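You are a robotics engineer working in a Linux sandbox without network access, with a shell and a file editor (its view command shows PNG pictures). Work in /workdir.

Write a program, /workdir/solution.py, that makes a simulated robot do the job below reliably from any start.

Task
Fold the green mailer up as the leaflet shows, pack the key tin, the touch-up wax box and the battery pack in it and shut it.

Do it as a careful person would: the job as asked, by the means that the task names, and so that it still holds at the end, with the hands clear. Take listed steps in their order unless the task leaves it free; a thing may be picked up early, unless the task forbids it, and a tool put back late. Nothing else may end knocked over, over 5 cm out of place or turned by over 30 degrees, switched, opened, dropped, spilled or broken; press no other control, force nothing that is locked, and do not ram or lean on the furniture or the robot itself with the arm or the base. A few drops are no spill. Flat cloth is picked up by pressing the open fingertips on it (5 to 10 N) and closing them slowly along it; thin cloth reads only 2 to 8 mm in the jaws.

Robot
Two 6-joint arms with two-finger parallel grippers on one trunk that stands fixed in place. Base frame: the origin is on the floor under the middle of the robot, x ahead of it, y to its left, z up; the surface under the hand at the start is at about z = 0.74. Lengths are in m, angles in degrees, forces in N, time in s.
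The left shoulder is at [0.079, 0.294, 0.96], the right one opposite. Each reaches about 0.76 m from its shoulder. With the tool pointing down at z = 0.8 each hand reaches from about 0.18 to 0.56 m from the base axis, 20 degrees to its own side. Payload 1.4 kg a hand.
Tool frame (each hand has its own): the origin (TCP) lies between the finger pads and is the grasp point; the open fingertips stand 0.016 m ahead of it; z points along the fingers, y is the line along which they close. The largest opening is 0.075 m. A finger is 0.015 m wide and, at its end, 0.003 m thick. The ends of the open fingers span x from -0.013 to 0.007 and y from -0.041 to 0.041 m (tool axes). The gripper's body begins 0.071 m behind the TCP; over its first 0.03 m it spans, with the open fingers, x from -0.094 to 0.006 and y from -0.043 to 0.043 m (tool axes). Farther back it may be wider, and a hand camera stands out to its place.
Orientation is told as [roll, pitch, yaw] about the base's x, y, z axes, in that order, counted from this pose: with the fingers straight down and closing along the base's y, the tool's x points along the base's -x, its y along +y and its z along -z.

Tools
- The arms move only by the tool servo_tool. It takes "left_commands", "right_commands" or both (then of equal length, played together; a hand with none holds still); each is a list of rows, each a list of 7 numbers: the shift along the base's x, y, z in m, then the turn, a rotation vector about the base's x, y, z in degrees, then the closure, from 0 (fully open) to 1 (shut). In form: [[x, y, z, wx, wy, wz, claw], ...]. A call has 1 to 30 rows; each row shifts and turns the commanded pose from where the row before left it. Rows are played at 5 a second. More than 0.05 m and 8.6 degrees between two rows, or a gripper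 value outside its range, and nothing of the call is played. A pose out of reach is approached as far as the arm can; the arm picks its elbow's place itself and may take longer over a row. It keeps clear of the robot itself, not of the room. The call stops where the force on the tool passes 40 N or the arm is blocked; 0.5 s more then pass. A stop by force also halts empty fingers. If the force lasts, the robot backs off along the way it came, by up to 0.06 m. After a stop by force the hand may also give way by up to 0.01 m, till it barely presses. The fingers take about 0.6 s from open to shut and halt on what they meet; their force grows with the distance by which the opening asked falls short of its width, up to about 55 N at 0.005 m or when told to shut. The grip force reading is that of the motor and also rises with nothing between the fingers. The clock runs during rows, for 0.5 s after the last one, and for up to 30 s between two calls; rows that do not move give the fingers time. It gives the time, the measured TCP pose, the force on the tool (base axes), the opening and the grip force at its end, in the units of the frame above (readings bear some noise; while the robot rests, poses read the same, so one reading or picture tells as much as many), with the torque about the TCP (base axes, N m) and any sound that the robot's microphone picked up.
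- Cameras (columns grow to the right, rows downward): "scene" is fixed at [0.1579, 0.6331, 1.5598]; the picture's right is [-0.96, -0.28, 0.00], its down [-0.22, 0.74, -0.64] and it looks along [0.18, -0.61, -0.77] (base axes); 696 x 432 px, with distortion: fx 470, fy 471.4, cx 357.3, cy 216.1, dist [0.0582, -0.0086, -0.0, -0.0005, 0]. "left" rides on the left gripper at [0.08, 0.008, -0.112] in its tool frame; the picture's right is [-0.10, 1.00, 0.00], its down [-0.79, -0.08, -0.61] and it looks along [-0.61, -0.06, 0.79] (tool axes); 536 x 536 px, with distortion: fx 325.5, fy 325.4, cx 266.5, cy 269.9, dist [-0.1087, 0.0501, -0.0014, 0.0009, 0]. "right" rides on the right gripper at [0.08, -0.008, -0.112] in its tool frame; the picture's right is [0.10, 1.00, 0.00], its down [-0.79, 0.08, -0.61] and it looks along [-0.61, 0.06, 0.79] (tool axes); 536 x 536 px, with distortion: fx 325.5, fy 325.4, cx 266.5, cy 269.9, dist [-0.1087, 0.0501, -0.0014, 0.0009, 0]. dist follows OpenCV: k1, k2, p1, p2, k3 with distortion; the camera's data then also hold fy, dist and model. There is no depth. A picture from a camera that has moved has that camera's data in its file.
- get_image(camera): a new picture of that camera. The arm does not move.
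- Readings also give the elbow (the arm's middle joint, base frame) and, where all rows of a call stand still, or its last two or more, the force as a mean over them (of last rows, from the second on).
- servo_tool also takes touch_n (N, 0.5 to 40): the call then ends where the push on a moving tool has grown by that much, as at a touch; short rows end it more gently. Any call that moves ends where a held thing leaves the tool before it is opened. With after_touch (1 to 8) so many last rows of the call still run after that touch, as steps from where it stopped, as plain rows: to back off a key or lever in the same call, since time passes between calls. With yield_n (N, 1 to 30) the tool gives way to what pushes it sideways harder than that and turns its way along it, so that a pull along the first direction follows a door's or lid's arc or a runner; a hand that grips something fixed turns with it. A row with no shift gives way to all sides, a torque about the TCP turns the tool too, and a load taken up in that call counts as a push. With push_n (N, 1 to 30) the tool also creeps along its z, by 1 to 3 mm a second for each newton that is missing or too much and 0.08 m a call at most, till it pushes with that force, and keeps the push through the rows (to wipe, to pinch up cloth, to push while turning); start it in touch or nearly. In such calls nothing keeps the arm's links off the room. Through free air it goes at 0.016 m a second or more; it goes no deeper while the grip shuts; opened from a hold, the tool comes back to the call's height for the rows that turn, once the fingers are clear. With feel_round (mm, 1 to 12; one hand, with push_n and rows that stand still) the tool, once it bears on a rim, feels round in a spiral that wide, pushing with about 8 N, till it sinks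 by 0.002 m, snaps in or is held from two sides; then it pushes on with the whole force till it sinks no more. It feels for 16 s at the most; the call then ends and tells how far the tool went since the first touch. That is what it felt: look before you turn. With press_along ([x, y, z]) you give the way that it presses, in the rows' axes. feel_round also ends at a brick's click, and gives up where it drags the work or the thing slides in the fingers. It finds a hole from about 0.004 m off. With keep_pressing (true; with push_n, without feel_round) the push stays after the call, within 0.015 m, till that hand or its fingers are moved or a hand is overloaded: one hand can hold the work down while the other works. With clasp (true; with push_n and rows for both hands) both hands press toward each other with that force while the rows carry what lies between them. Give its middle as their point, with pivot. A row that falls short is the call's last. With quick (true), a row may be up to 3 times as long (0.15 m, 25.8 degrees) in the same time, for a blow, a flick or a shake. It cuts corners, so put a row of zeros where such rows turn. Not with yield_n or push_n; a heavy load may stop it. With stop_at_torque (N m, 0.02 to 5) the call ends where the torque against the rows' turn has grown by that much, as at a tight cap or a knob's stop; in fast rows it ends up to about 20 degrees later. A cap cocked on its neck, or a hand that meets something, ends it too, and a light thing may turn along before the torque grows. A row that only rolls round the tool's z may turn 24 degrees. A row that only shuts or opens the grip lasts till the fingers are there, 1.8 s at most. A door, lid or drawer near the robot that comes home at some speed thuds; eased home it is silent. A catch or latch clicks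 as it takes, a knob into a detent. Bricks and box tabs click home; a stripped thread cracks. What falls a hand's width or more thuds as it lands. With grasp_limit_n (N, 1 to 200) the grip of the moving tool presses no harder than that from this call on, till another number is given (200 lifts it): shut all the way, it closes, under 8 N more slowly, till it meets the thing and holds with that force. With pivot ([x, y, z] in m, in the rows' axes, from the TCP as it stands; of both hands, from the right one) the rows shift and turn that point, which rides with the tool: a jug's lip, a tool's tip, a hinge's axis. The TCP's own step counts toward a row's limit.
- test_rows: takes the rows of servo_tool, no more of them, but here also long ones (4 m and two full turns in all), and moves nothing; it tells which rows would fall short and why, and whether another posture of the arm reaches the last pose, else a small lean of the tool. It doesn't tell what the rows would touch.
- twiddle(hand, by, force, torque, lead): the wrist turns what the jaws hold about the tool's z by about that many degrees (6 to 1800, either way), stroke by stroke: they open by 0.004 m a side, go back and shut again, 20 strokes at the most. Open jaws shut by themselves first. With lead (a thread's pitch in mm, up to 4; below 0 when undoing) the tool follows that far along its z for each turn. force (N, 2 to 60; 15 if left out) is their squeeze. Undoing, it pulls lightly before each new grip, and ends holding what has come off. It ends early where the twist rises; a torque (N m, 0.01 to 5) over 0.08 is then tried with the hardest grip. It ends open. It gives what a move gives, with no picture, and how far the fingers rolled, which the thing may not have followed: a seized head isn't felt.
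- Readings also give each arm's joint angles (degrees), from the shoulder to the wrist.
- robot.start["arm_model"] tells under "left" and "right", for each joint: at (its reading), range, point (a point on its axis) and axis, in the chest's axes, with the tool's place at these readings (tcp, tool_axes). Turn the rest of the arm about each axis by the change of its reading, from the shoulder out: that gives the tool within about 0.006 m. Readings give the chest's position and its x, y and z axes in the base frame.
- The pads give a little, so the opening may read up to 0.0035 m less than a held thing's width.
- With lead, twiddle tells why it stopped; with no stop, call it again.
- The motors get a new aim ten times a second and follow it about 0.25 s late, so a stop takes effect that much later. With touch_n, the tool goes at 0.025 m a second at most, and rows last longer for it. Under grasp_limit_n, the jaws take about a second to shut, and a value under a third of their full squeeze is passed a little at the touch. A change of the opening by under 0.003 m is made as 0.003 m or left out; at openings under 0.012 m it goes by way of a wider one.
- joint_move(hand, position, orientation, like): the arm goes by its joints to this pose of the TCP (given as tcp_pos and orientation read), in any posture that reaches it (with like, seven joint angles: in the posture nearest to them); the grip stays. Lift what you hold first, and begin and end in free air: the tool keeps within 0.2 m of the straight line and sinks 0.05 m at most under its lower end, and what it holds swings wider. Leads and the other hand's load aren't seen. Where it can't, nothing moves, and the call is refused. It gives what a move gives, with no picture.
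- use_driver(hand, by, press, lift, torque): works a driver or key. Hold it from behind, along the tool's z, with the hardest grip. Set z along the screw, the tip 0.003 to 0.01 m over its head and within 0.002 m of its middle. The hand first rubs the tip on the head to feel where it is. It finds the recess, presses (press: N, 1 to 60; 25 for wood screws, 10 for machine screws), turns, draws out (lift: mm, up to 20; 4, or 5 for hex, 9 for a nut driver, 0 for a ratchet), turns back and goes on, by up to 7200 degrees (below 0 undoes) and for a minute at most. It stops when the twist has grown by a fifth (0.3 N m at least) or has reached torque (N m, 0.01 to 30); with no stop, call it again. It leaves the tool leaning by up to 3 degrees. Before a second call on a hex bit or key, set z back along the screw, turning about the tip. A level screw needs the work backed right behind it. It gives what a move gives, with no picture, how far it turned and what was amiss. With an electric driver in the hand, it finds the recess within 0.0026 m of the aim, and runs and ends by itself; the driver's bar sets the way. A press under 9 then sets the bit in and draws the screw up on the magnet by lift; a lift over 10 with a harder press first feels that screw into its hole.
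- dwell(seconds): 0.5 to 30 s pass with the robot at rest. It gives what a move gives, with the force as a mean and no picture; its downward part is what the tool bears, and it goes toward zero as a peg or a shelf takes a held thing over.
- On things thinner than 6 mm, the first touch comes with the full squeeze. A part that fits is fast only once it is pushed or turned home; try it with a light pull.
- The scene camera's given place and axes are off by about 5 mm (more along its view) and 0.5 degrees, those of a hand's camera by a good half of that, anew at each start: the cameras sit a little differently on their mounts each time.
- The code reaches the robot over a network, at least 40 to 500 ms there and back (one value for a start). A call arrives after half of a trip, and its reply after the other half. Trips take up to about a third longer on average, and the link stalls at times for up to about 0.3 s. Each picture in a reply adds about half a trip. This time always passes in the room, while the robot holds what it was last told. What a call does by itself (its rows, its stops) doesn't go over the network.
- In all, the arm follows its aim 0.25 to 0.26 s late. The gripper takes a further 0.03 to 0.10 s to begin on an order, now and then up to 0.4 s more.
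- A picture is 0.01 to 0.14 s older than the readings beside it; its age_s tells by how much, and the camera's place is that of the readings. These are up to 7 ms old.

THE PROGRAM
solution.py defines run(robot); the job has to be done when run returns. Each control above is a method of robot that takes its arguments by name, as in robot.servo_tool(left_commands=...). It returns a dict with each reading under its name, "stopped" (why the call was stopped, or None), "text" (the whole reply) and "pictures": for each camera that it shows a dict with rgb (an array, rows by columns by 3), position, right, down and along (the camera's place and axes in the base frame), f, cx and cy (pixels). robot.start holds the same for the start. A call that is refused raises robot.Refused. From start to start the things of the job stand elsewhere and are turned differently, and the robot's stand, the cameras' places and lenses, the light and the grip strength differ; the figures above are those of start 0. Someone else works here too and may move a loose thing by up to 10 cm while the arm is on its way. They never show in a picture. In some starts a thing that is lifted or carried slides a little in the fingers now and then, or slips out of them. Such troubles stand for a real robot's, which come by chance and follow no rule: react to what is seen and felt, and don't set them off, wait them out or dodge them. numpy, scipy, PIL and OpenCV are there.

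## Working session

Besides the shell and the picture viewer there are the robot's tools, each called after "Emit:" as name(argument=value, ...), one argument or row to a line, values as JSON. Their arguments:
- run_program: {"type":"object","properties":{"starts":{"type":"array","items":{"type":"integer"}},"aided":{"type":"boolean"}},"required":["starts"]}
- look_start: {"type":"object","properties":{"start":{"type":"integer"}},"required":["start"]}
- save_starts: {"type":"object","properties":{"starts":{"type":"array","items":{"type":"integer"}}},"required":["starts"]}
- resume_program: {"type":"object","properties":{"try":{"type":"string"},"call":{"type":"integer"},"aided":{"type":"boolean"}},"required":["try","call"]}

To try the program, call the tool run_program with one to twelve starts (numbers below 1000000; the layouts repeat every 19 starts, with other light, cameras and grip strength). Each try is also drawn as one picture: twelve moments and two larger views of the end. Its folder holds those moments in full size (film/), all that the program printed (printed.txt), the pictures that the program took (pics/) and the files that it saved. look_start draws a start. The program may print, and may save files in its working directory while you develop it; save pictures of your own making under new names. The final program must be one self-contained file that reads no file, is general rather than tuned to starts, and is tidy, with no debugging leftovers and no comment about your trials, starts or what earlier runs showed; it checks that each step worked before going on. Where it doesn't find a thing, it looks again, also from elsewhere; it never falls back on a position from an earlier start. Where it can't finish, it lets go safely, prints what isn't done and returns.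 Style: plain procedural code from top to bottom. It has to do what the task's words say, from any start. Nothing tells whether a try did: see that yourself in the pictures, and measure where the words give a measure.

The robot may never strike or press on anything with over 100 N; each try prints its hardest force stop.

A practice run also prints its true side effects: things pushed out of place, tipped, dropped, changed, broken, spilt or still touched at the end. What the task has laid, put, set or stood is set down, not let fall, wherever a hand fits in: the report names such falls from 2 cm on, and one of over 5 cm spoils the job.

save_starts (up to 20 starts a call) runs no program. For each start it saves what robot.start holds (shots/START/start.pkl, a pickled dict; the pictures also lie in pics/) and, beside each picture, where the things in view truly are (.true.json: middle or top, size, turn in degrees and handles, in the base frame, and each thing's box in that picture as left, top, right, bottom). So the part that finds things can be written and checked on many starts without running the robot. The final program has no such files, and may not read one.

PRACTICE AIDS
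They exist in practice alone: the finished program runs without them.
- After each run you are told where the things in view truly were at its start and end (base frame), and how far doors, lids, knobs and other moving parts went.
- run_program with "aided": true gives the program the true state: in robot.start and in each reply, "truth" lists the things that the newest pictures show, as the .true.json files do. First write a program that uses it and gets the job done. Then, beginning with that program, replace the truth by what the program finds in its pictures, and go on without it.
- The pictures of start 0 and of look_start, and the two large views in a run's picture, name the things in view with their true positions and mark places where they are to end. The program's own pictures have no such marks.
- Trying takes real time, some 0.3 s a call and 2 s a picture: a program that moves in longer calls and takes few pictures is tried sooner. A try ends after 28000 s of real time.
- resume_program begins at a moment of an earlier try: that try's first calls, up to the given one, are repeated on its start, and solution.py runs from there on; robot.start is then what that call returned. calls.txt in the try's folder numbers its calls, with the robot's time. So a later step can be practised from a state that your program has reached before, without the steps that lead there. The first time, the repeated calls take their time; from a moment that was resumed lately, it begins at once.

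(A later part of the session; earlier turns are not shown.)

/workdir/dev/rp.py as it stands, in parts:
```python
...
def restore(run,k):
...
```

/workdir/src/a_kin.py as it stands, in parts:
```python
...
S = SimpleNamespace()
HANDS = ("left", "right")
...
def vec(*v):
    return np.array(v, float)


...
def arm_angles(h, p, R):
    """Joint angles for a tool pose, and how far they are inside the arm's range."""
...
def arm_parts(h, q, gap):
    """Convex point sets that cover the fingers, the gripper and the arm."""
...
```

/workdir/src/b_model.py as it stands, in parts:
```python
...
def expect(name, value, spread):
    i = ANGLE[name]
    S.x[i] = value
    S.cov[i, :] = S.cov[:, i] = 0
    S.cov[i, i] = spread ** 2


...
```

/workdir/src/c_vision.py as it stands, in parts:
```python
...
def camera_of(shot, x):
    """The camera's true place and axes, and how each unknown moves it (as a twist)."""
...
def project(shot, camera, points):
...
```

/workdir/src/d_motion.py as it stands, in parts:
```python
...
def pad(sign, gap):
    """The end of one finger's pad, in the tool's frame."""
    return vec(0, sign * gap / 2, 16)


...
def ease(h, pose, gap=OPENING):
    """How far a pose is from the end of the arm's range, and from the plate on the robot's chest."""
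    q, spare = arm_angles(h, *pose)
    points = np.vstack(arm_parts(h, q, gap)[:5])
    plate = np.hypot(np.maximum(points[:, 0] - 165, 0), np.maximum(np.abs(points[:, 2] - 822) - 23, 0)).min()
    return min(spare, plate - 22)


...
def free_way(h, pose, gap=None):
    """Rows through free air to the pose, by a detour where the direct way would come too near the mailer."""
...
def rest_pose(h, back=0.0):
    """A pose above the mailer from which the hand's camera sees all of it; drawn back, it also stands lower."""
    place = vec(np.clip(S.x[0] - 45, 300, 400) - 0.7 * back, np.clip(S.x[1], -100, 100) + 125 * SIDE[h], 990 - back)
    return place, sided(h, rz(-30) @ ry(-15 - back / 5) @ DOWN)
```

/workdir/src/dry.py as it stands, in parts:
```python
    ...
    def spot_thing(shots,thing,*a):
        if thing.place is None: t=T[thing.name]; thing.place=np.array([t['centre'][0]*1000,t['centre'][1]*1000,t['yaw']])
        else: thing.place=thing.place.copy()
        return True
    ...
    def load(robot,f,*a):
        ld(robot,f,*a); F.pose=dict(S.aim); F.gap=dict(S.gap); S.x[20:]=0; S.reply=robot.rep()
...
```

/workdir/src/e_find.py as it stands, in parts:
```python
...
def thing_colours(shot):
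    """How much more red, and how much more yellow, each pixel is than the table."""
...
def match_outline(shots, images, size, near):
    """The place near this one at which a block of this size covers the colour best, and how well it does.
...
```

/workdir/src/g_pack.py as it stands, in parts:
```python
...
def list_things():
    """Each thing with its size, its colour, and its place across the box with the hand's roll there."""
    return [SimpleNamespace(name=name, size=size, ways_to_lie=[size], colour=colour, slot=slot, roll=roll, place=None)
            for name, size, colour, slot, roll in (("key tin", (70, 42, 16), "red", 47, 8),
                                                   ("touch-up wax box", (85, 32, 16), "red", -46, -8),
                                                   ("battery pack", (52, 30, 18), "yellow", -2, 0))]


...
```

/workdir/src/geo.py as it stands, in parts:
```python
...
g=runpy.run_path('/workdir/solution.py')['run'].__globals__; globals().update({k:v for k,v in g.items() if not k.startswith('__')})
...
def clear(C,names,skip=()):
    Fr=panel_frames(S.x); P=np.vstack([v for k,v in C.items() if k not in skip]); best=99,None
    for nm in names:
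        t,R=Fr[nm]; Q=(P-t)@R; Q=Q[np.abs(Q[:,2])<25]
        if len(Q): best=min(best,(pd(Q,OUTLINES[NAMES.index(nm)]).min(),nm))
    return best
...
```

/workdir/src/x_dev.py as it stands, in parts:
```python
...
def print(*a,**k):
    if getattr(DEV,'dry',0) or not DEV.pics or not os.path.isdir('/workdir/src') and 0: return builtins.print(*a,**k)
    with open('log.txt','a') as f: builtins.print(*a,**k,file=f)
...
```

View /workdir/v/a.png

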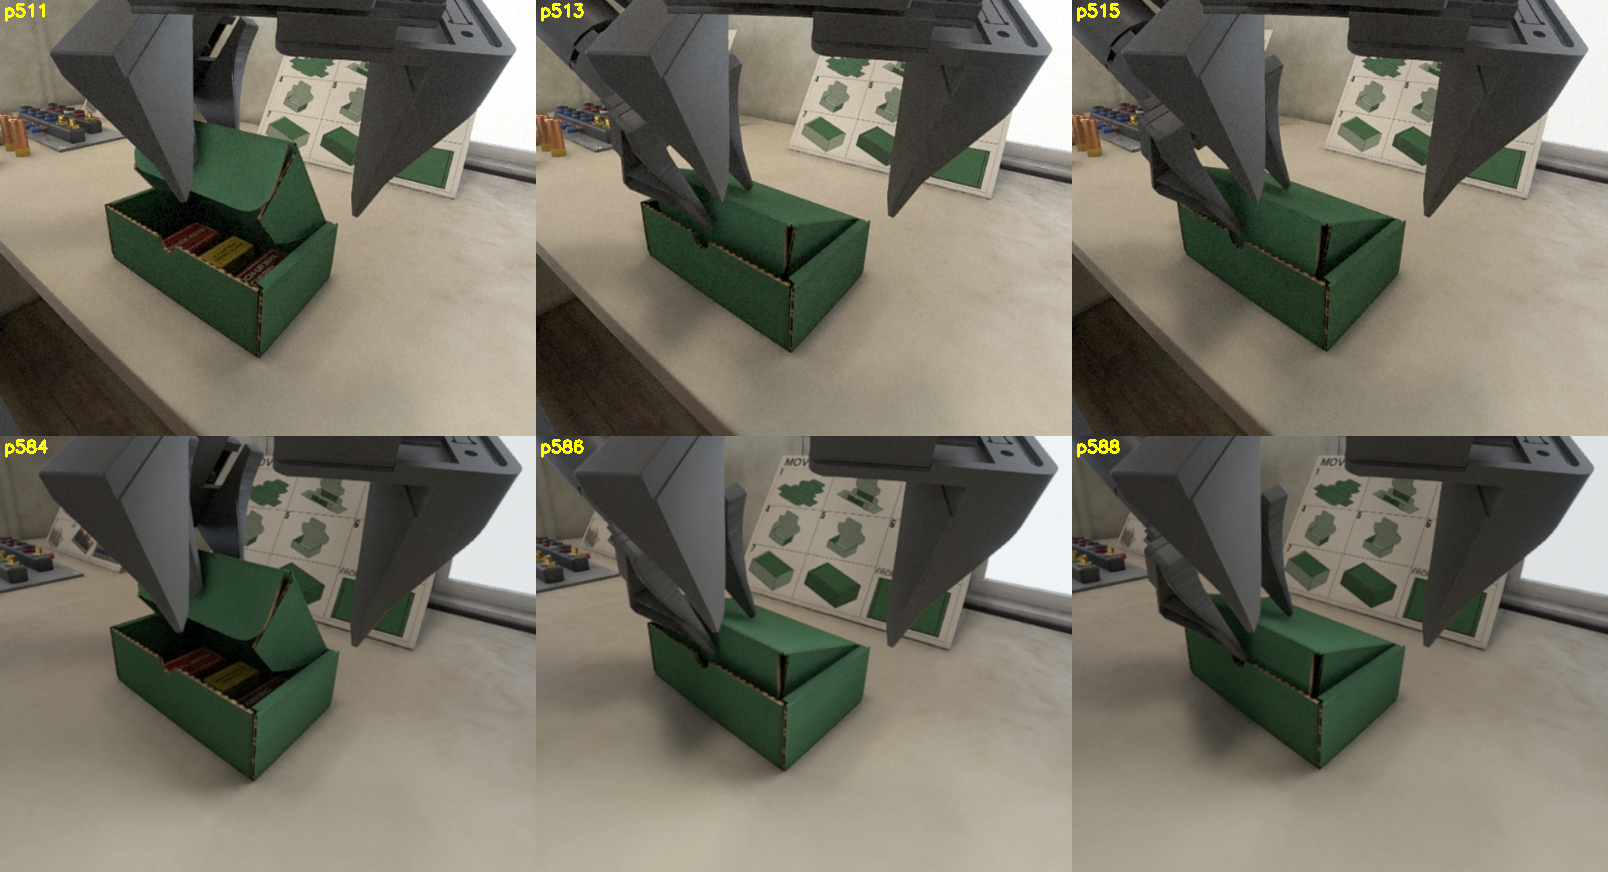

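```bash
cd /workdir/runs; for s in 132 121 124; do echo "=== $s"; tail -n 12 068_start$s/log.txt | cut -c1-220; done; for s in 116 118; do echo "=== $s"; tail -n 14 068_start$s/log.txt | cut -c1-200; done
```

```text
=== 132
== DONE making room for the blank t 118.6 call 90
 #19 l t126 76/98 d[-14   2  -2] box[299  61  -2] T[302 55 -4] 
   l t129 aim[  7.1 -93.2 -19.4] at[  14.6 -115.5    2.6] F[-0.  2. 16.] gap0.0
 #20 r t132 46/55 d[-5 -1  1] box[301  62  -2] T[302 55 -4] 
   r t134 aim[  -0.  -234.6   -4. ] at[  -0.9 -237.    -1.6] F[-2. -1. 10.] gap45.8
   r t136 aim[  -0.  -204.6   -1. ] at[  -2.3 -234.    -1.7] F[  2. -12.  18.] gap46.4
   r t140 aim[  -0.  -167.1   58.9] at[  -2.1 -190.1   56.3] F[-2. -8.  6.] gap46.2
  TRUE  Rinn=61 Rtop=8 x=302 y=55 yaw=-4
 !! 146.6 None {'left hand out of reach, approached as far as the arm can': "row 7 (row 7: the arm would meet the robot's body; short by 0.004 m and 1.0 degrees)"}
 !! 147.5 None {'left hand out of reach, approached as far as the arm can': "row 1 (row 1: the arm would meet the robot's body; short by 0.008 m and 1.0 degrees)"}
Not done: a hand was stopped on its way, and what comes after it.
 !! 148.9 None {'left hand out of reach, approached as far as the arm can': "row 4 (row 4: the arm would meet the robot's body; short by 0.017 m and 0.0 degrees)"}
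=== 121
 #1 slr t14 471/545 d[ 7 -3 -1] box[292 -80   6] T[284 -75 6] 
 !! 16.8 None {'left hand out of reach, approached as far as the arm can': 'row 3 (row 3: the arm would meet the other arm; short by 0.017 m and 1.0 degrees)'}
 !! 17.7 None {'left hand out of reach, approached as far as the arm can': 'row 1 (row 1: the arm would meet the other arm; short by 0.024 m and 2.0 degrees)'}
Not done: a hand was stopped on its way, and what comes after it.
 !! 19.3 None {'left hand out of reach, approached as far as the arm can': 'row 4 (row 4: the arm would meet the other arm; short by 0.02 m and 0.0 degrees)'}
=== 124
 #1 slr t12 434/465 d[-7 20  1] box[245 -33  13] T[248 -31 13] 
 #2 l t16 138/148 d[2 1 1] box[244 -31  13] T[248 -31 13] 
 !! 17.4 None {'left hand out of reach, approached as far as the arm can': 'row 5 (row 5: the arm would meet the other arm; short by 0.008 m and 7.0 degrees)'}
 !! 18.3 None {'left hand out of reach, approached as far as the arm can': 'row 1 (row 1: the arm would meet the other arm; short by 0.007 m and 6.0 degrees)'}
Not done: a hand was stopped on its way, and what comes after it.
=== 116
 #3 l t12 143/156 d[1 0 0] box[291  23   0] T[290 26 2] 
 #4 l t14 129/155 d[ 1 -1 -3] box[292  22   0] T[290 26 2] 
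 #5 l t17 134/171 d[-2  1  0] box[293  22   0] T[290 26 2] 
 #6 l t20 93/126 d[-1  0  0] box[293  22   0] T[290 26 2] 
 #7 l t22 59/85 d[-1  2 -1] box[293  22   0] T[290 26 2] 
 #8 r t28 140/152 d[10 -8 -3] box[288  17  -1] T[290 26 2] 
 #9 r t31 140/150 d[ 2 -2 -2] box[287  16  -1] T[290 26 2] 
 #10 r t33 124/147 d[3 1 2] box[287  16  -1] T[290 26 2] 
 #11 r t35 121/167 d[ 2 -4 -2] box[287  15  -1] T[290 26 2] 
 #12 r t38 92/116 d[ 2 -3  2] box[287  15  -1] T[290 26 2] 
 #13 r t40 57/77 d[ 0 -2 -2] box[288  15  -1] T[290 26 2] 
    tou [ 791 -450   90] 0.70 0.75 [ 518 -183  160]
    tou [ 504 -200  -27] 0.59 0.66 [ 518 -183  160]
Not done: finding the key tin, and what comes after it.
=== 118
 #8 r t26 143/159 d[-4  5  2] box[249 -51  14] T[251 -54 14] 
 #9 r t29 160/213 d[ 0  0 -2] box[250 -51  14] T[251 -54 14] 
 #10 r t31 130/182 d[ 2  0 -2] box[252 -50  15] T[251 -54 14] 
 #11 r t33 127/143 d[-2 -2  0] box[252 -50  15] T[251 -54 14] 
 #12 r t36 100/116 d[0 0 0] box[252 -50  15] T[251 -54 14] 
 #13 r t38 46/69 d[ 0 -1 -1] box[252 -50  15] T[251 -54 14] 
    tou [ 563 -233  -21] 0.55 0.92 [ 561 -239  -22]
    tou [ 563 -234  -21] 0.55 0.92 [ 561 -239  -22]
    bat [ 559 -100  -52] 0.55 [ 558 -108  126]
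    key [388 268  -6] 0.97 0.69 [389 256  -6]
    bat [ 556 -100  -59] 0.49 [ 558 -108  126]
    bat [ 559 -101  -54] 0.60 [ 558 -108  126]
    bat [ 559 -101  -54] 0.60 [ 558 -108  126]
Not done: finding the battery pack, and what comes after it.
```

```bash
cd /workdir/runs; for s in 115 120 122 125 126 129 131; do echo "=== $s"; grep -n -E "^[a-zA-Z]|!!|FAIL" 068_start$s/log.txt | awk '{print}' | cut -c1-170 | head -12; grep "== DONE" 068_start$s/log.txt | sed 's/== DONE //; s/ call.*//; s/\.[0-9]*$//' | awk '{printf "%s%s:%s ", substr($1,1,4), substr($3,1,3), $NF}'; echo; done
```

```text
=== 115
153: !! 502.2 None {'heard': 'click, click'}
184: !! 606.4 None {'heard': 'click, click'}
291:The mailer is folded, packed and shut.
makifor:97 bendrig:128 bendlef:162 raisbac:265 raisfro:302 squabox:320 squabox:362 foldrig:393 squabox:393 foldlef:438 squabox:438 lockrig:514 squabox:530 squabox:572 locklef:617 packkey:653 packtou:736 packbat:765 squabox:784 foldfla:815 squabox:815 foldwin:872 squabox:890 tuckfla:931 preslid:981 
=== 120
120: !! 364.2 None {'heard': 'click, click'}
150: !! 441.9 None {'heard': 'click, click'}
161: !! 479.9 stopped in row 3 (left hand): the held thing left the tool; the comman {}
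162:packing the key tin: the key tin is not held
165:packing the key tin: the key tin is not where it was
246: #69 l t726 12/115 FAIL d[0 0 0] box[377  31  -4] T[376 3 -5] lid=37/56 Lfe=85/90 Ltop=95/82 Linn=91/98 Rtop=96/80
247:squaring the box up: the mailer is not where it was
249: #71 l t740 32/108 FAIL d[0 0 0] box[398   2  -6] T[376 -45 2] lid=37/43 Ltop=95/82 Linn=91/98 Rfe=84/90 Rtop=96/79
250:squaring the box up: the mailer is not where it was
252: !! 749.6 None {'left hand out of reach, approached as far as the arm can': 'row 7 (row 7: the arm would meet the other arm; short by 0.014 m and 5.0 degrees)'}
253: !! 750.6 None {'left hand out of reach, approached as far as the arm can': 'row 1 (row 1: the arm would meet the other arm; short by 0.017 m and 6.0 degrees)'}
254:squaring the box up: a hand was stopped on its way
makifor:42 bendrig:68 bendlef:98 raisbac:191 raisfro:223 squabox:238 foldrig:274 squabox:274 foldlef:312 squabox:312 lockrig:374 squabox:374 squabox:411 locklef:450 packkey:522 packtou:548 packbat:575 squabox:591 foldfla:619 squabox:619 foldwin:664 squabox:681 
=== 122
29:making room for the blank: the battery pack is not held
76: !! 230.1 None {'the left forearm leant on something, up to 4 N': ''}
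163: !! 496.9 None {'heard': 'click, click'}
200: !! 605.0 stopped in row 2 (left hand): the force on the tool passed its limit a {}
201: !! 608.2 stopped in row 12 (left hand): the force on the tool passed its limit  {}
206: !! 618.9 None {'heard': 'click, click'}
228: !! 701.7 stopped in row 4 (right hand): the held thing left the tool; the comma {}
229:packing the battery pack: the battery pack is not held
307:Not done: pressing the lid shut, and what comes after it.
makifor:125 bendrig:156 bendlef:188 raisbac:290 raisfro:325 squabox:342 foldrig:384 squabox:384 foldlef:428 squabox:428 lockrig:505 squabox:522 squabox:562 locklef:628 packkey:659 packtou:689 packbat:733 squabox:752 foldfla:783 squabox:783 foldwin:844 squabox:862 tuckfla:901 
=== 125
143: !! 394.5 None {'heard': 'click, click'}
174: !! 477.2 None {'heard': 'click, click'}
257: #75 l t710 27/105 FAIL d[0 0 0] box[385  51  -9] T[377 4 -1] Lfe=84/90 Ltop=96/82 Linn=90/98
258:squaring the box up: the mailer is not where it was
279:tucking the flap in: the flap is not bent far enough
281: #80 l t755 22/115 FAIL d[0 0 0] box[400   1  -3] T[388 -45 4] Lfe=84/90 Ltop=97/82 Linn=89/98
282:squaring the box up: the mailer is not where it was
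284: !! 764.8 None {'left hand out of reach, approached as far as the arm can': 'row 7 (row 7: the arm would meet the other arm; short by 0.018 m and 6.0 degrees)'}
285: !! 765.8 None {'left hand out of reach, approached as far as the arm can': 'row 1 (row 1: the arm would meet the other arm; short by 0.02 m and 7.0 degrees)'}
286:squaring the box up: a hand was stopped on its way
288: #83 l t774 21/114 FAIL d[0 0 0] box[404 -61   4] T[418 -90 3] lid=35/55 Lfe=85/90 Lbe=85/90 Ltop=97/81 Linn=89/98
289:squaring the box up: the mailer is not where it was
makifor:80 bendrig:107 bendlef:135 raisbac:222 raisfro:254 squabox:269 foldrig:305 squabox:305 foldlef:344 squabox:344 lockrig:404 squabox:421 squabox:445 locklef:484 packkey:512 packtou:539 packbat:565 squabox:581 foldfla:609 squabox:609 foldwin:653 squabox:670 squabox:715 
=== 126
154: !! 409.5 None {'heard': 'click, click'}
199: !! 515.9 None {'heard': 'click, click'}
282: #76 l t750 11/114 FAIL d[0 0 0] box[384  35  -6] T[415 9 -8] lid=38/56 Lfe=86/90 Ltop=96/87 Rtop=97/78
283:squaring the box up: the mailer is not where it was
285: #78 l t760 15/101 FAIL d[0 0 0] box[406  10 -10] T[434 -14 -12] lid=38/52 flap=68/73 Lfe=85/90 Ltop=96/87
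286:squaring the box up: the mailer is not where it was
290: #81 lr t784 69/352 FAIL d[0 0 0] box[378   8   0] T[448 -88 -8] Ltop=95/87 Rfe=85/90 Rbe=84/90 Rtop=97/77 Rinn=89/102
293:tucking the flap in: squaring the box up
295: #85 l t816 13/110 FAIL d[0 0 0] box[436 -85  -7] T[462 -109 -9] lid=37/52 flap=68/74 Lfe=85/90 Ltop=96/87 Rtop=97/77 Rinn=89/102
296:squaring the box up: the mailer is not where it was
300: #88 lr t845 44/345 FAIL d[0 0 0] box[378   8   0] T[474 -178 -5] Ltop=96/87 Rtop=97/77 Rinn=89/102
303: !! 865.7 None {'left hand out of reach, approached as far as the arm can': 'row 7 (row 7: the arm would meet the other arm; short by 0.004 m and 1.0 degrees)'}
makifor:85 bendrig:111 bendlef:140 raisbac:231 raisfro:262 squabox:277 foldrig:312 squabox:312 foldlef:350 squabox:350 lockrig:420 squabox:434 squabox:470 locklef:523 packkey:549 packtou:576 packbat:599 squabox:615 foldfla:643 squabox:643 foldwin:693 squabox:710 
=== 129
116: !! 390.1 None {'heard': 'click, click'}
149: !! 489.4 None {'heard': 'click, click'}
231: !! 767.0 stopped in row 5 (left hand): the force on the tool passed its limit a {}
232:squaring the box up: a hand was stopped on its way
235: !! 781.0 stopped in row 5 (left hand): the force on the tool passed its limit a {}
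236:squaring the box up: a hand was stopped on its way
239: !! 795.1 stopped in row 5 (left hand): the force on the tool passed its limit a {}
240:squaring the box up: a hand was stopped on its way
242:tucking the flap in: squaring the box up
257:Not done: pressing the lid shut, and what comes after it.
makifor:47 bendrig:75 bendlef:107 raisbac:207 raisfro:241 squabox:257 foldrig:297 squabox:297 foldlef:339 squabox:339 lockrig:399 squabox:415 squabox:454 locklef:499 packkey:533 packtou:562 packbat:587 squabox:604 foldfla:634 squabox:634 foldwin:688 squabox:710 tuckfla:806 
=== 131
171: !! 520.6 stopped in row 2 (right hand): the force on the tool passed its limit  {}
201: !! 613.5 None {'heard': 'click, click'}
295:The mailer is folded, packed and shut.
makifor:138 bendrig:168 bendlef:199 raisbac:301 raisfro:336 squabox:353 foldrig:394 squabox:394 foldlef:437 squabox:437 lockrig:533 squabox:533 squabox:575 locklef:622 packkey:657 packtou:688 packbat:715 squabox:733 foldfla:764 squabox:764 foldwin:823 squabox:845 tuckfla:882 preslid:935 
```

```bash
cd /workdir; ls runs/068_start116/pics | grep png | tail -8 | tr '\n' ' '; python3 - <<'E'
import cv2,numpy as np,glob
rows=[]
for run in ('068_start116','068_start118'):
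    fs=sorted(glob.glob(f'/workdir/runs/{run}/pics/*.png'))[-7:-2]
    ims=[cv2.imread(f) for f in fs]
    ims=[i if i.shape[1]>600 else i[::-1,::-1][104:] for i in ims]
    rows.append(np.hstack([cv2.resize(i,(int(i.shape[1]*330/i.shape[0]),330),interpolation=cv2.INTER_AREA) for i in ims[:4]]))
cv2.imwrite('/workdir/v/a.png',np.vstack(rows))
E
```

```text
035_right.png 040_scene.png 042_left.png 043_right.png 046_left.png 047_right.png 049_left.png 050_right.png 
```

View /workdir/v/a.png

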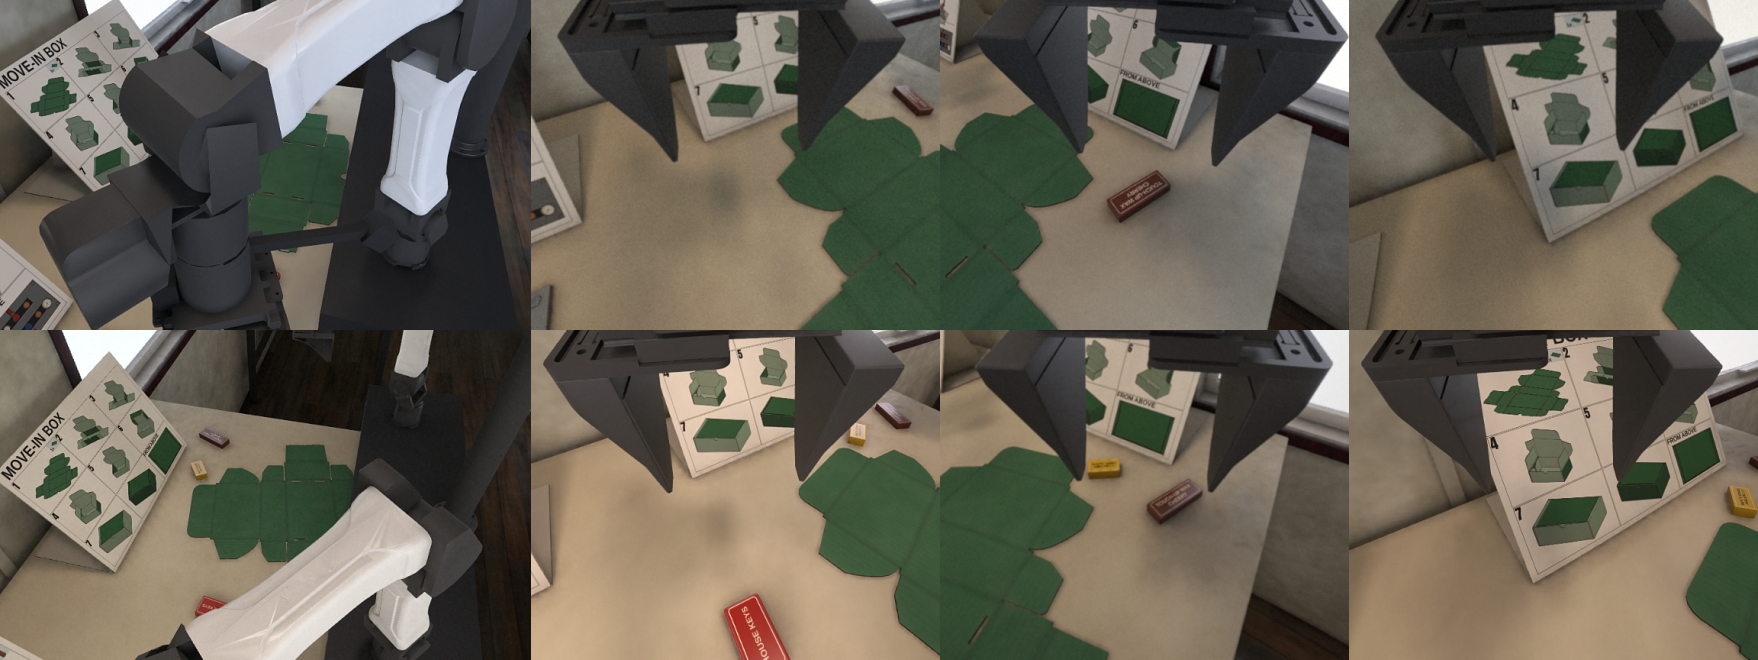

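```bash
cd /workdir; ls shots | tr '\n' ' '; echo; python3 - <<'E'
import json,glob,numpy as np
for run in sorted(glob.glob('runs/068_*')):
    d=json.load(open(run+'/pics/000_scene.json')); print(run[-3:],np.round(np.array(d['position'])*1000),np.round(d['along'],2),round(d['f']))
for s in range(19):
    try:
        d=json.load(open(glob.glob(f'shots/{s}/pics/*scene.json')[0])); print(s,np.round(np.array(d['position'])*1000),np.round(d['along'],2),round(d['f']))
    except Exception as e: print(s,e)
E
cat src/geo.py | head -30; ls dev src
```

```text
0 1 10 11 12 13 14 15 16 17 18 2 3 4 5 6 7 8 9 
115 [ 296. -693. 1622.] [ 0.17  0.66 -0.73] 558
116 [ 143.  743. 1370.] [ 0.19 -0.74 -0.64] 559
118 [ 175.  607. 1545.] [ 0.15 -0.64 -0.75] 562
120 [ 147. -566. 1618.] [ 0.31  0.61 -0.73] 580
121 [ 122.  602. 1504.] [ 0.22 -0.69 -0.69] 475
122 [ 130.  800. 1753.] [ 0.26 -0.62 -0.74] 580
124 [ 198.  665. 1459.] [ 0.14 -0.73 -0.67] 496
125 [ 201.  675. 1524.] [ 0.15 -0.64 -0.75] 580
126 [ -15. -990. 1523.] [ 0.4   0.73 -0.56] 580
129 [ 228. -572. 1640.] [ 0.24  0.57 -0.79] 508
131 [ -50.  925. 1556.] [ 0.32 -0.73 -0.6 ] 580
132 [  36.  913. 1636.] [ 0.25 -0.69 -0.67] 580
0 [ 158.  633. 1560.] [ 0.18 -0.61 -0.77] 470
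1 [ 195.  636. 1363.] [ 0.33 -0.75 -0.57] 517
2 [-363. -645. 2217.] [ 0.39  0.42 -0.82] 580
3 [ 119.  634. 1369.] [ 0.31 -0.71 -0.64] 551
4 [ 164. -144. 1771.] [ 0.19  0.12 -0.97] 434
5 [ 286.  588. 1445.] [ 0.22 -0.7  -0.68] 479
6 [ 243.  622. 1401.] [ 0.25 -0.71 -0.65] 466
7 [  -85. -1364.  1832.] [ 0.25  0.78 -0.58] 580
8 [ 176. -545. 1602.] [ 0.18  0.52 -0.84] 432
9 [ 105.  856. 1643.] [ 0.3  -0.7  -0.65] 580
10 [ 130.  127. 1745.] [ 0.24 -0.08 -0.97] 418
11 [ 247.  799. 1380.] [ 0.21 -0.8  -0.56] 580
12 [  59.  885. 1630.] [ 0.26 -0.7  -0.66] 580
13 [ 241.  586. 1390.] [ 0.31 -0.66 -0.68] 553
14 [ 251.  765. 1434.] [ 0.22 -0.71 -0.67] 580
15 [ 280. -625. 1652.] [ 0.19  0.6  -0.78] 516
16 [ -19. -969. 1618.] [ 0.3   0.72 -0.62] 580
17 [ 147.  660. 1396.] [ 0.22 -0.72 -0.66] 580
18 [ 198. -208. 1680.] [ 0.17  0.32 -0.93] 557
import runpy,numpy as np,textwrap,re
from scipy.spatial import cKDTree
g=runpy.run_path('/workdir/solution.py')['run'].__globals__; globals().update({k:v for k,v in g.items() if not k.startswith('__')})
_s=open('/workdir/src/dry.py').read(); exec(textwrap.dedent(_s[_s.index('    def bx('):_s.index('    def where')]))
begin_estimate(); S.x[:3]=390,0,0
def setang(**k):
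    for n,v in k.items(): S.x[ANGLE[n.replace('_',' ')]]=v
def clear(C,names,skip=()):
    Fr=panel_frames(S.x); P=np.vstack([v for k,v in C.items() if k not in skip]); best=99,None
    for nm in names:
        t,R=Fr[nm]; Q=(P-t)@R; Q=Q[np.abs(Q[:,2])<25]
        if len(Q): best=min(best,(pd(Q,OUTLINES[NAMES.index(nm)]).min(),nm))
    return best
def plate(C):
    P=np.vstack(list(C.values())); return np.hypot(np.maximum(P[:,0]-165,0),np.maximum(np.maximum(P[:,2]-845,800-P[:,2]),0)).min()
def table(C): return min(v[:,2].min() for k,v in C.items() if k not in('f+','f-'))-740
import builtins; print=builtins.print; g['DEV'].pics=False
dev:
base.py
cal0.py
calfit.pkl
crops.py
dry.py
e1.py
e2.py
e3.py
e4.py
e5.py
e6.py
e7.py
ed.py
f_fold_pinchlift.py
fit0.py
flat.py
geo.py
grip.py
items.py
kin.py
l2.sh
lg.sh
mk.sh
move.py
ortho.npy
ortho.py
ov.py
pc.py
peekfit.py
rect.py
rp.py
sheet.py
slot.py
t.py
table_test.py
thing_test.py
tops.py

src:
a_kin.py
b_model.py
c_vision.py
d_motion.py
dall.sh
dry.py
dry_hooks.py
e9.py
e_find.py
f_fold.py
g_pack.py
geo.py
h_close.py
mk.sh
t1.py
t9.py
x_dev.py
z_run.py
```

```bash
cd /workdir; cat dev/thing_test.py | head -40; python3 - <<'E'
import json,glob,numpy as np
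for s in range(19):
    T={}
    for f in glob.glob(f'shots/{s}/pics/*.true.json'):
        d=json.load(open(f)); d=d if isinstance(d,list) else d.get('things',d)
        for t in d: T[t['name']]=t
    print(s,' '.join(f"{n[:3]}({T[n]['centre'][0]*1000:.0f},{T[n]['centre'][1]*1000:.0f},{T[n]['yaw']:.0f})" for n in ('key tin','touch-up wax box','battery pack') if n in T))
E
```

```text
import sys,time; sys.path.insert(0,'/workdir/src')
from geo import *
import json,pickle
L=[]; g['note']=lambda th,fits:L.append(fits)
def test(shots,T,off,tag,near=None):
    s=tag
    for th in S.things:
        if near and th.name!=near: continue
        L.clear(); c=np.array(T[th.name]['centre'][:2])*1000+off; ok=spot_thing(shots,th,c if near else vec(450,0),130 if near else 480,.3)
        mine=[f for fits in L for f in fits if f[3] is th and f[1]==max(a[1] for a in fits)]
        good=[f for f in mine if np.linalg.norm(f[0][:2]-c)<25]; bad=sorted([f[1] for f in mine if np.linalg.norm(f[0][:2]-c)>=25])[::-1]
        riv=[a[1] for fits in L for a in fits if a[3] is not th and np.linalg.norm(a[0][:2]-c)<25]
        s+=' | '+(f"{good[0][1]:.2f} e{np.linalg.norm(good[0][0][:2]-c):.0f},{(good[0][0][2]-T[th.name]['yaw']+90)%180-90:.0f}" if good else 'miss')+''.join(f' r{r:.2f}' for r in riv[:1])+''.join(f' x{b:.2f}' for b in bad[:1] if b>.3)
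    print(s)
for n in range(19):
    st=pickle.load(open(f'/workdir/shots/{n}/start.pkl','rb')); T={}
    for c in ['scene','left','right']:
        for t in json.load(open(f'/workdir/shots/{n}/pics/000_{c}.true.json'))['things']: T[t['name']]=t
    begin_estimate(); S.things=list_things(); S.reply=st; shots=[g['_make'](st,c) for c in ('scene','left','right')]; m=T['green mailer']
    S.x[:3]=m['centre'][0]*1000,m['centre'][1]*1000,m['yaw']+90; S.cov[:3,:3]=np.eye(3)*.5; g['_track'](shots)
    test(shots,T,0,f'{n:2d}')
for run,sv,f,nm,c,yaw in (('059_start18','c56','039_right',1,(470,-107),175),('059_start18','c56','049_right',1,(507,-167),178),('059_start18','c56','067_right',2,(473,-234),179),('059_start3','c57','055_right',1,(516,-223),2)):
    S.__dict__.update(pickle.load(open(f'/workdir/runs/{run}/{sv}.pkl','rb'))); S.things=list_things(); d=json.load(open(f'/workdir/runs/{run}/pics/{f}.json')); d['rgb']=cv2.imread(f'/workdir/runs/{run}/pics/{f}.png')[...,::-1].copy()
    d={**S.reply['pictures']['right'],**d} if 'right' in S.reply.get('pictures',{}) else d
    log=pickle.load(open(f'/workdir/runs/{run}/log.pkl','rb')); S.reply=min((l[1] for l in log),key=lambda r:np.linalg.norm(read_pose(r,'right')[0]+read_pose(r,'right')[1]@[80,-8,-112]-np.array(d['position'])*1000))
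    th=S.things[nm]; test([g['_make']({'pictures':{'right':d}},'right')],{th.name:dict(centre=np.array(c)/1000,yaw=yaw)},np.array([11,9] if '18' in run else [-2,-12]),f,th.name)
0 key(465,377,-8) tou(475,-162,-1) bat(265,-217,80)
1 key(563,252,-163) tou(633,-272,-86) bat(559,-300,115)
2 key(283,321,159) tou(518,-183,160) bat(311,-276,158)
3 key(537,262,-125) tou(478,-200,99) bat(559,-153,-157)
4 key(389,256,-6) tou(561,-239,-22) bat(558,-108,126)
5 key(561,175,-81) tou(254,-253,150) bat(581,-269,-49)
6 key(649,240,-57) tou(601,-185,-5) bat(487,-248,87)
7 key(444,263,-27) tou(458,-329,-148) bat(281,-386,176)
8 key(437,300,98) tou(473,-161,15) bat(489,-242,154)
9 key(607,198,-10) tou(598,-312,-135) bat(377,-333,-64)
10 key(493,276,50) tou(393,-243,-107) bat(555,-208,45)
11 key(530,272,130) tou(592,-139,19) bat(508,-135,75)
12 key(425,297,59) tou(636,-228,6) bat(340,-290,-138)
13 key(701,202,-72) tou(633,-235,163) bat(516,-231,73)
14 key(619,364,-122) tou(583,-169,126) bat(332,-146,-42)
15 key(575,237,2) tou(560,-241,52) bat(501,-328,19)
16 key(462,174,67) tou(586,-296,82) bat(458,-311,-120)
17 key(507,244,173) tou(524,-217,-100) bat(334,-269,-168)
18 key(507,317,-162) tou(470,-107,175) bat(427,-229,-115)
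```

```bash
cd /workdir; cat > dev/ft.py <<'E'
"""replay of the first search for the things"""
import sys; sys.path.insert(0,'/workdir/dev')
from rp import *
import json
def pictures(run):
    run=sorted(glob.glob(f'/workdir/runs/{run}*'))[0]
    pics=sorted((f[:-4] for f in glob.glob(run+'/pics/*.png')),key=lambda s:int(s.split('/')[-1].split('_')[0]))
    calls=[float(l.split()[1]) for l in open(run+'/calls.txt') if 'get_image' in l]
    log=[l[1] for l in pickle.load(open(run+'/log.pkl','rb'))]
    return [(p,t,max((r for r in log if r['time']<=t+.06),key=lambda r:r['time'],default=None)) for p,t in zip(pics[-len(calls):],calls)]
def shot_of(p,reply):
    name=p.split('_')[-1]; d=json.load(open(p+'.json')); d['rgb']=cv2.imread(p+'.png')[...,::-1].copy(); S.reply=reply
    x,c,s=S.x.copy(),S.cov.copy(),dict(S.seen_at); shot=g['_make']({'pictures':{name:d}},name); S.x,S.cov,S.seen_at=x,c,s
    return shot
def truth(n):
    T={}
    for f in glob.glob(f'/workdir/shots/{n%19}/pics/*.true.json'):
        for t in json.load(open(f))['things']: T[t['name']]=t
    return T
def first_views(run):
    shots,*_=restore(run,13); g['_track'](shots,.33)
    P=pictures(run); t=S.reply['time']; P=[p for p in P if p[1]>t+.5]; out=[P[0]]
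    for p in P[1:]:
        if 'scene' in p[0] or p[1]-out[-1][1]>4.5 or len(out)==7: break
        out.append(p)
    return [shot_of(p,r) for p,_,r in out]
L=[]; g['note']=lambda th,fits:L.append(fits)
def test(shots,T,tag):
    s=tag
    for th in S.things:
        L.clear(); c=np.array(T[th.name]['centre'][:2])*1000; ok=spot_thing(shots,th,vec(450,0),480,.3)
        mine=[f for fits in L for f in fits if f[3] is th and f[1]==max(a[1] for a in fits)]
        good=[f for f in mine if np.linalg.norm(f[0][:2]-c)<30]; bad=sorted([f[1] for f in mine if np.linalg.norm(f[0][:2]-c)>=30])[::-1]
        riv=[a[1] for fits in L for a in fits if a[3] is not th and np.linalg.norm(a[0][:2]-c)<30]
        s+=' | '+((f"{good[0][1]:.2f} e{np.linalg.norm(good[0][0][:2]-c):2.0f},{(good[0][0][2]-T[th.name]['yaw']+90)%180-90:3.0f}" if good else 'miss')+''.join(f' r{r:.2f}' for r in riv[:1])+''.join(f' x{b:.2f}' for b in bad[:1] if b>.3)).ljust(25)
    print(s)
if __name__=='__main__':
    for n in sys.argv[1:]:
        run=n if '_' in n else '068_start'+n
        S.things=list_things(); shots=first_views(run); T=truth(int(run.split('start')[1]))
        for k in range(1,len(shots)+1,2):
            test([SimpleNamespace(**{**vars(s),'clear':s.clear*(s.green<.9)}) for s in shots[:k]],T,f'{n} {k}')
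E
python3 dev/ft.py 115 116 118 120 122 125 126 129 131 132
```

```text
115 1 | 0.95 e15,  1 r0.60        | 0.92 e10, -1 r0.52        | 0.99 e 9,  2 x0.34       
116 1 | miss r0.17                | miss                      | miss                     
116 3 | miss r0.17                | 0.66 e22, -6 r0.59 x0.75  | miss                     
116 5 | miss r0.17 x0.41          | 0.65 e25,-11 r0.54        | miss                     
116 7 | miss r0.17 x0.41          | 0.73 e28, -2 r0.56 x0.36  | miss                     
118 1 | miss                      | 0.92 e 6,  1 r0.55        | 0.55 e 8,  2             
118 3 | 0.97 e12,  0 r0.69        | 0.64 e 5,  0 r0.40        | 0.49 e 8, -6             
118 5 | 0.97 e12,  0 r0.69        | 0.69 e 5,  1 r0.39        | 0.56 e 8,  3             
118 7 | 0.88 e10,  0 r0.63        | 0.74 e 5,  1 r0.42        | 0.56 e 8,  3             
120 1 | 0.97 e21, -1 r0.60        | 0.79 e19, -0 r0.72        | miss                     
120 3 | 0.94 e20, -1 r0.64 x0.45  | 0.66 e14,  2 r0.48        | 0.77 e16,  9             
122 1 | miss                      | 0.93 e12,  1 r0.55        | 0.92 e13,  0             
122 3 | 1.00 e10, -1 r0.72        | 0.81 e12,  2 r0.52        | 0.84 e13, -0             
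125 1 | 0.99 e 6, -0 r0.60        | 0.92 e 9,  0 r0.55        | 0.95 e 8,  3             
126 1 | 0.94 e13, -2 r0.61        | 0.89 e14, -3 r0.60        | 0.96 e11,  1             
129 1 | 0.94 e 8,  1 r0.63        | 0.98 e 5, -0 r0.74        | miss                     
129 3 | 0.62 e 8,  0 r0.48        | 0.65 e 6,  1 r0.58        | 0.83 e 6, -3             
131 1 | miss                      | miss                      | miss                     
131 3 | 0.65 e 5, -2 r0.39        | 0.76 e 6, -1 r0.51        | miss                     
131 5 | 0.67 e 5, -2 r0.41        | 0.79 e 7, -1 r0.57        | miss                     
131 7 | 0.77 e 5, -1 r0.51        | 0.84 e 6, -1 r0.56        | 0.97 e 3, -7             
132 1 | miss                      | miss                      | miss                     
132 3 | 0.76 e18,  2 r0.45        | 0.67 e13,  3 r0.58        | 0.86 e14,  3             
```

```bash
cd /workdir; cat > /tmp/t.py <<'E'
import sys; sys.path.insert(0,'/workdir/dev')
from ft import *
rows=[]
for n,name,ks in ((118,'battery pack',(0,1,2,3,4)),(116,'touch-up wax box',(1,2,4,6)),(129,'key tin',(0,1)),(131,'key tin',(1,3,5))):
    S.things=list_things(); shots=first_views(f'068_start{n}'); T=truth(n); c=np.array(T[name]['centre'])*1000; th=[t for t in S.things if t.name==name][0]
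    for k in ks:
        if k>=len(shots): continue
        s=shots[k]; u,v=project(s,camera_of(s,S.x),c).astype(int); m=thing_colours(s)[th.colour]; r=45
        crop=lambda im:cv2.resize(np.pad(im,((200,200),(200,200),(0,0)))[max(v+200-r,0):v+200+r,max(u+200-r,0):u+200+r].astype(np.uint8),(130,130)) if -150<u<800 and -150<v<600 else np.zeros((130,130,3),np.uint8)
        place,score=match_outline([s],[m],th.size,c[:2])
        im=np.vstack([crop(s.rgb),crop(np.dstack([m*255,m*255,(1-s.clear)*200]))]); cv2.putText(im,f'{n} {k} {score:.2f}',(2,145),0,.45,(0,255,0),1); rows.append(im)
cv2.imwrite('/workdir/v/a.png',np.hstack(rows)[...,::-1])
E
python3 /tmp/t.py
```

```text
(no output)
```

View /workdir/v/a.png

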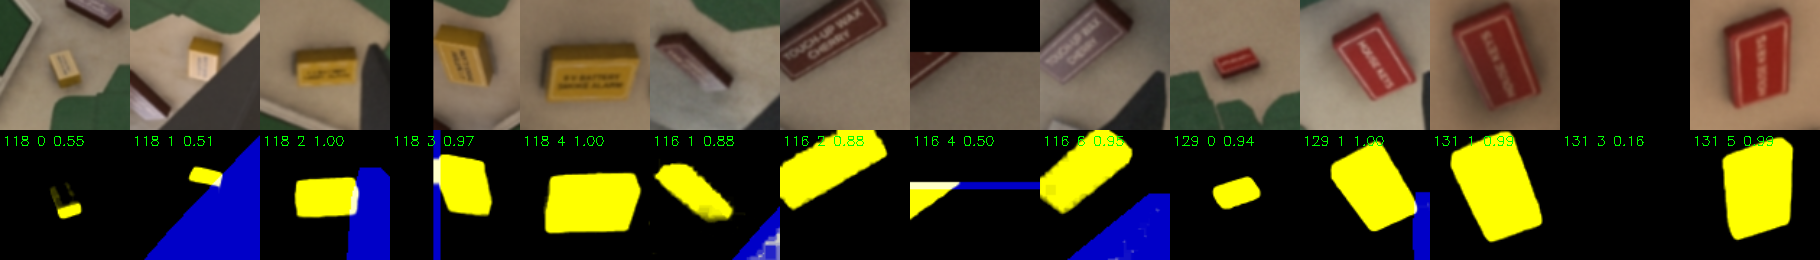

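```bash
cd /workdir; tail -8 runs/068_start132/calls.txt; cat > /tmp/t.py <<'E'
import sys; sys.path.insert(0,'/workdir/dev')
from rp import *
log=pickle.load(open('/workdir/runs/068_start132/log.pkl','rb'))
shots,*_=restore('068_start132',20); g['_track'](shots,.3); expect('right inner',31,4)
for aim,r in log[-4:]:
    print(r['time'],[ (h,np.round(aim[h][0]),np.round(arm_angles(h,*aim[h])[0])) for h in HANDS])
aim,r=[l for l in log if l[1]['time']<146][-1]
S.aim=dict(aim); S.gap={'left':0,'right':46}; S.reply=r
rows=free_way('left',rest_pose('left',85),75)
for p,R,gap in rows:
    q=arm_angles('left',p,R)[0]; parts=arm_parts('left',q,gap)
    print(np.round(p),np.round(q),round(ease('left',(p,R),gap)),[np.round(P[P[:,0].argmin()]).astype(int).tolist() for P in parts[2:8]])
E
python3 /tmp/t.py; grep -rh "meet the robot's body" runs/*/log.txt runs/*/printed.txt 2>/dev/null | wc -l;  grep -l "meet the robot's body" runs/*/log.txt runs/*/printed.txt
```

```text
100 140.5 s servo_tool
101 140.7 s get_image
102 142.7 s servo_tool
103 144.5 s servo_tool
104 146.6 s servo_tool
105 147.5 s servo_tool
106 148.9 s servo_tool
107 151.1 s servo_tool
140.5 [('left', array([296., -33., 736.]), array([ 41.,  43., 118.,  -6.,  65.,  41.])), ('right', array([290., -99., 823.]), array([ 28.,  21., 120.,  34.,  75.,  33.]))]
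142.7 [('left', array([296., -33., 736.]), array([ 41.,  43., 118.,  -6.,  65.,  41.])), ('right', array([ 283., -157.,  849.]), array([ 21.,  14., 122.,  43.,  78.,  25.]))]
144.5 [('left', array([300.,   4., 837.]), array([ 34.,  23., 125.,   6.,  56.,  36.])), ('right', array([ 283., -157.,  849.]), array([ 21.,  14., 122.,  43.,  78.,  25.]))]
151.1 [('left', array([242., 173., 907.]), array([ 33., -31., 147.,  32.,  89.,   2.])), ('right', array([217., -88., 995.]), array([ 58., -17., 117.,  55., 104.,  26.]))]
[295.  24. 854.] [ 34.  15. 128.   9.  61.  31.] 46 [[273, 53, 959], [291, 151, 1009], [181, 104, 954], [277, 124, 993], [258, 136, 1041], [97, 223, 1197]]
[287.  46. 869.] [ 34.   7. 131.  13.  66.  26.] 44 [[255, 70, 973], [270, 147, 1043], [166, 124, 962], [258, 137, 1017], [238, 149, 1064], [68, 243, 1201]]
[279.  70. 882.] [ 34.  -1. 135.  17.  71.  22.] 40 [[237, 88, 983], [247, 159, 1060], [151, 146, 967], [237, 151, 1036], [217, 163, 1083], [39, 263, 1201]]
[269.  96. 892.] [ 34.  -9. 138.  21.  75.  17.] 37 [[219, 108, 990], [223, 173, 1072], [136, 169, 970], [215, 165, 1051], [194, 179, 1097], [10, 283, 1196]]
[259. 122. 899.] [ 34. -17. 141.  25.  80.  12.] 34 [[200, 129, 993], [199, 188, 1080], [121, 194, 971], [192, 180, 1061], [171, 194, 1107], [-18, 302, 1187]]
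[248. 150. 904.] [ 34. -25. 145.  29.  85.   7.] 30 [[182, 151, 993], [175, 203, 1084], [107, 221, 970], [170, 195, 1067], [148, 210, 1113], [-45, 320, 1172]]
[238. 177. 906.] [ 34. -33. 148.  32.  90.   2.] 27 [[165, 173, 989], [152, 217, 1084], [94, 247, 967], [148, 210, 1070], [126, 225, 1114], [-70, 327, 1183]]
26
runs/059_start3/log.txt
runs/062_start4/log.txt
runs/068_start132/log.txt
runs/008_start3/printed.txt
runs/009_start3/printed.txt
runs/033_start3/printed.txt
```

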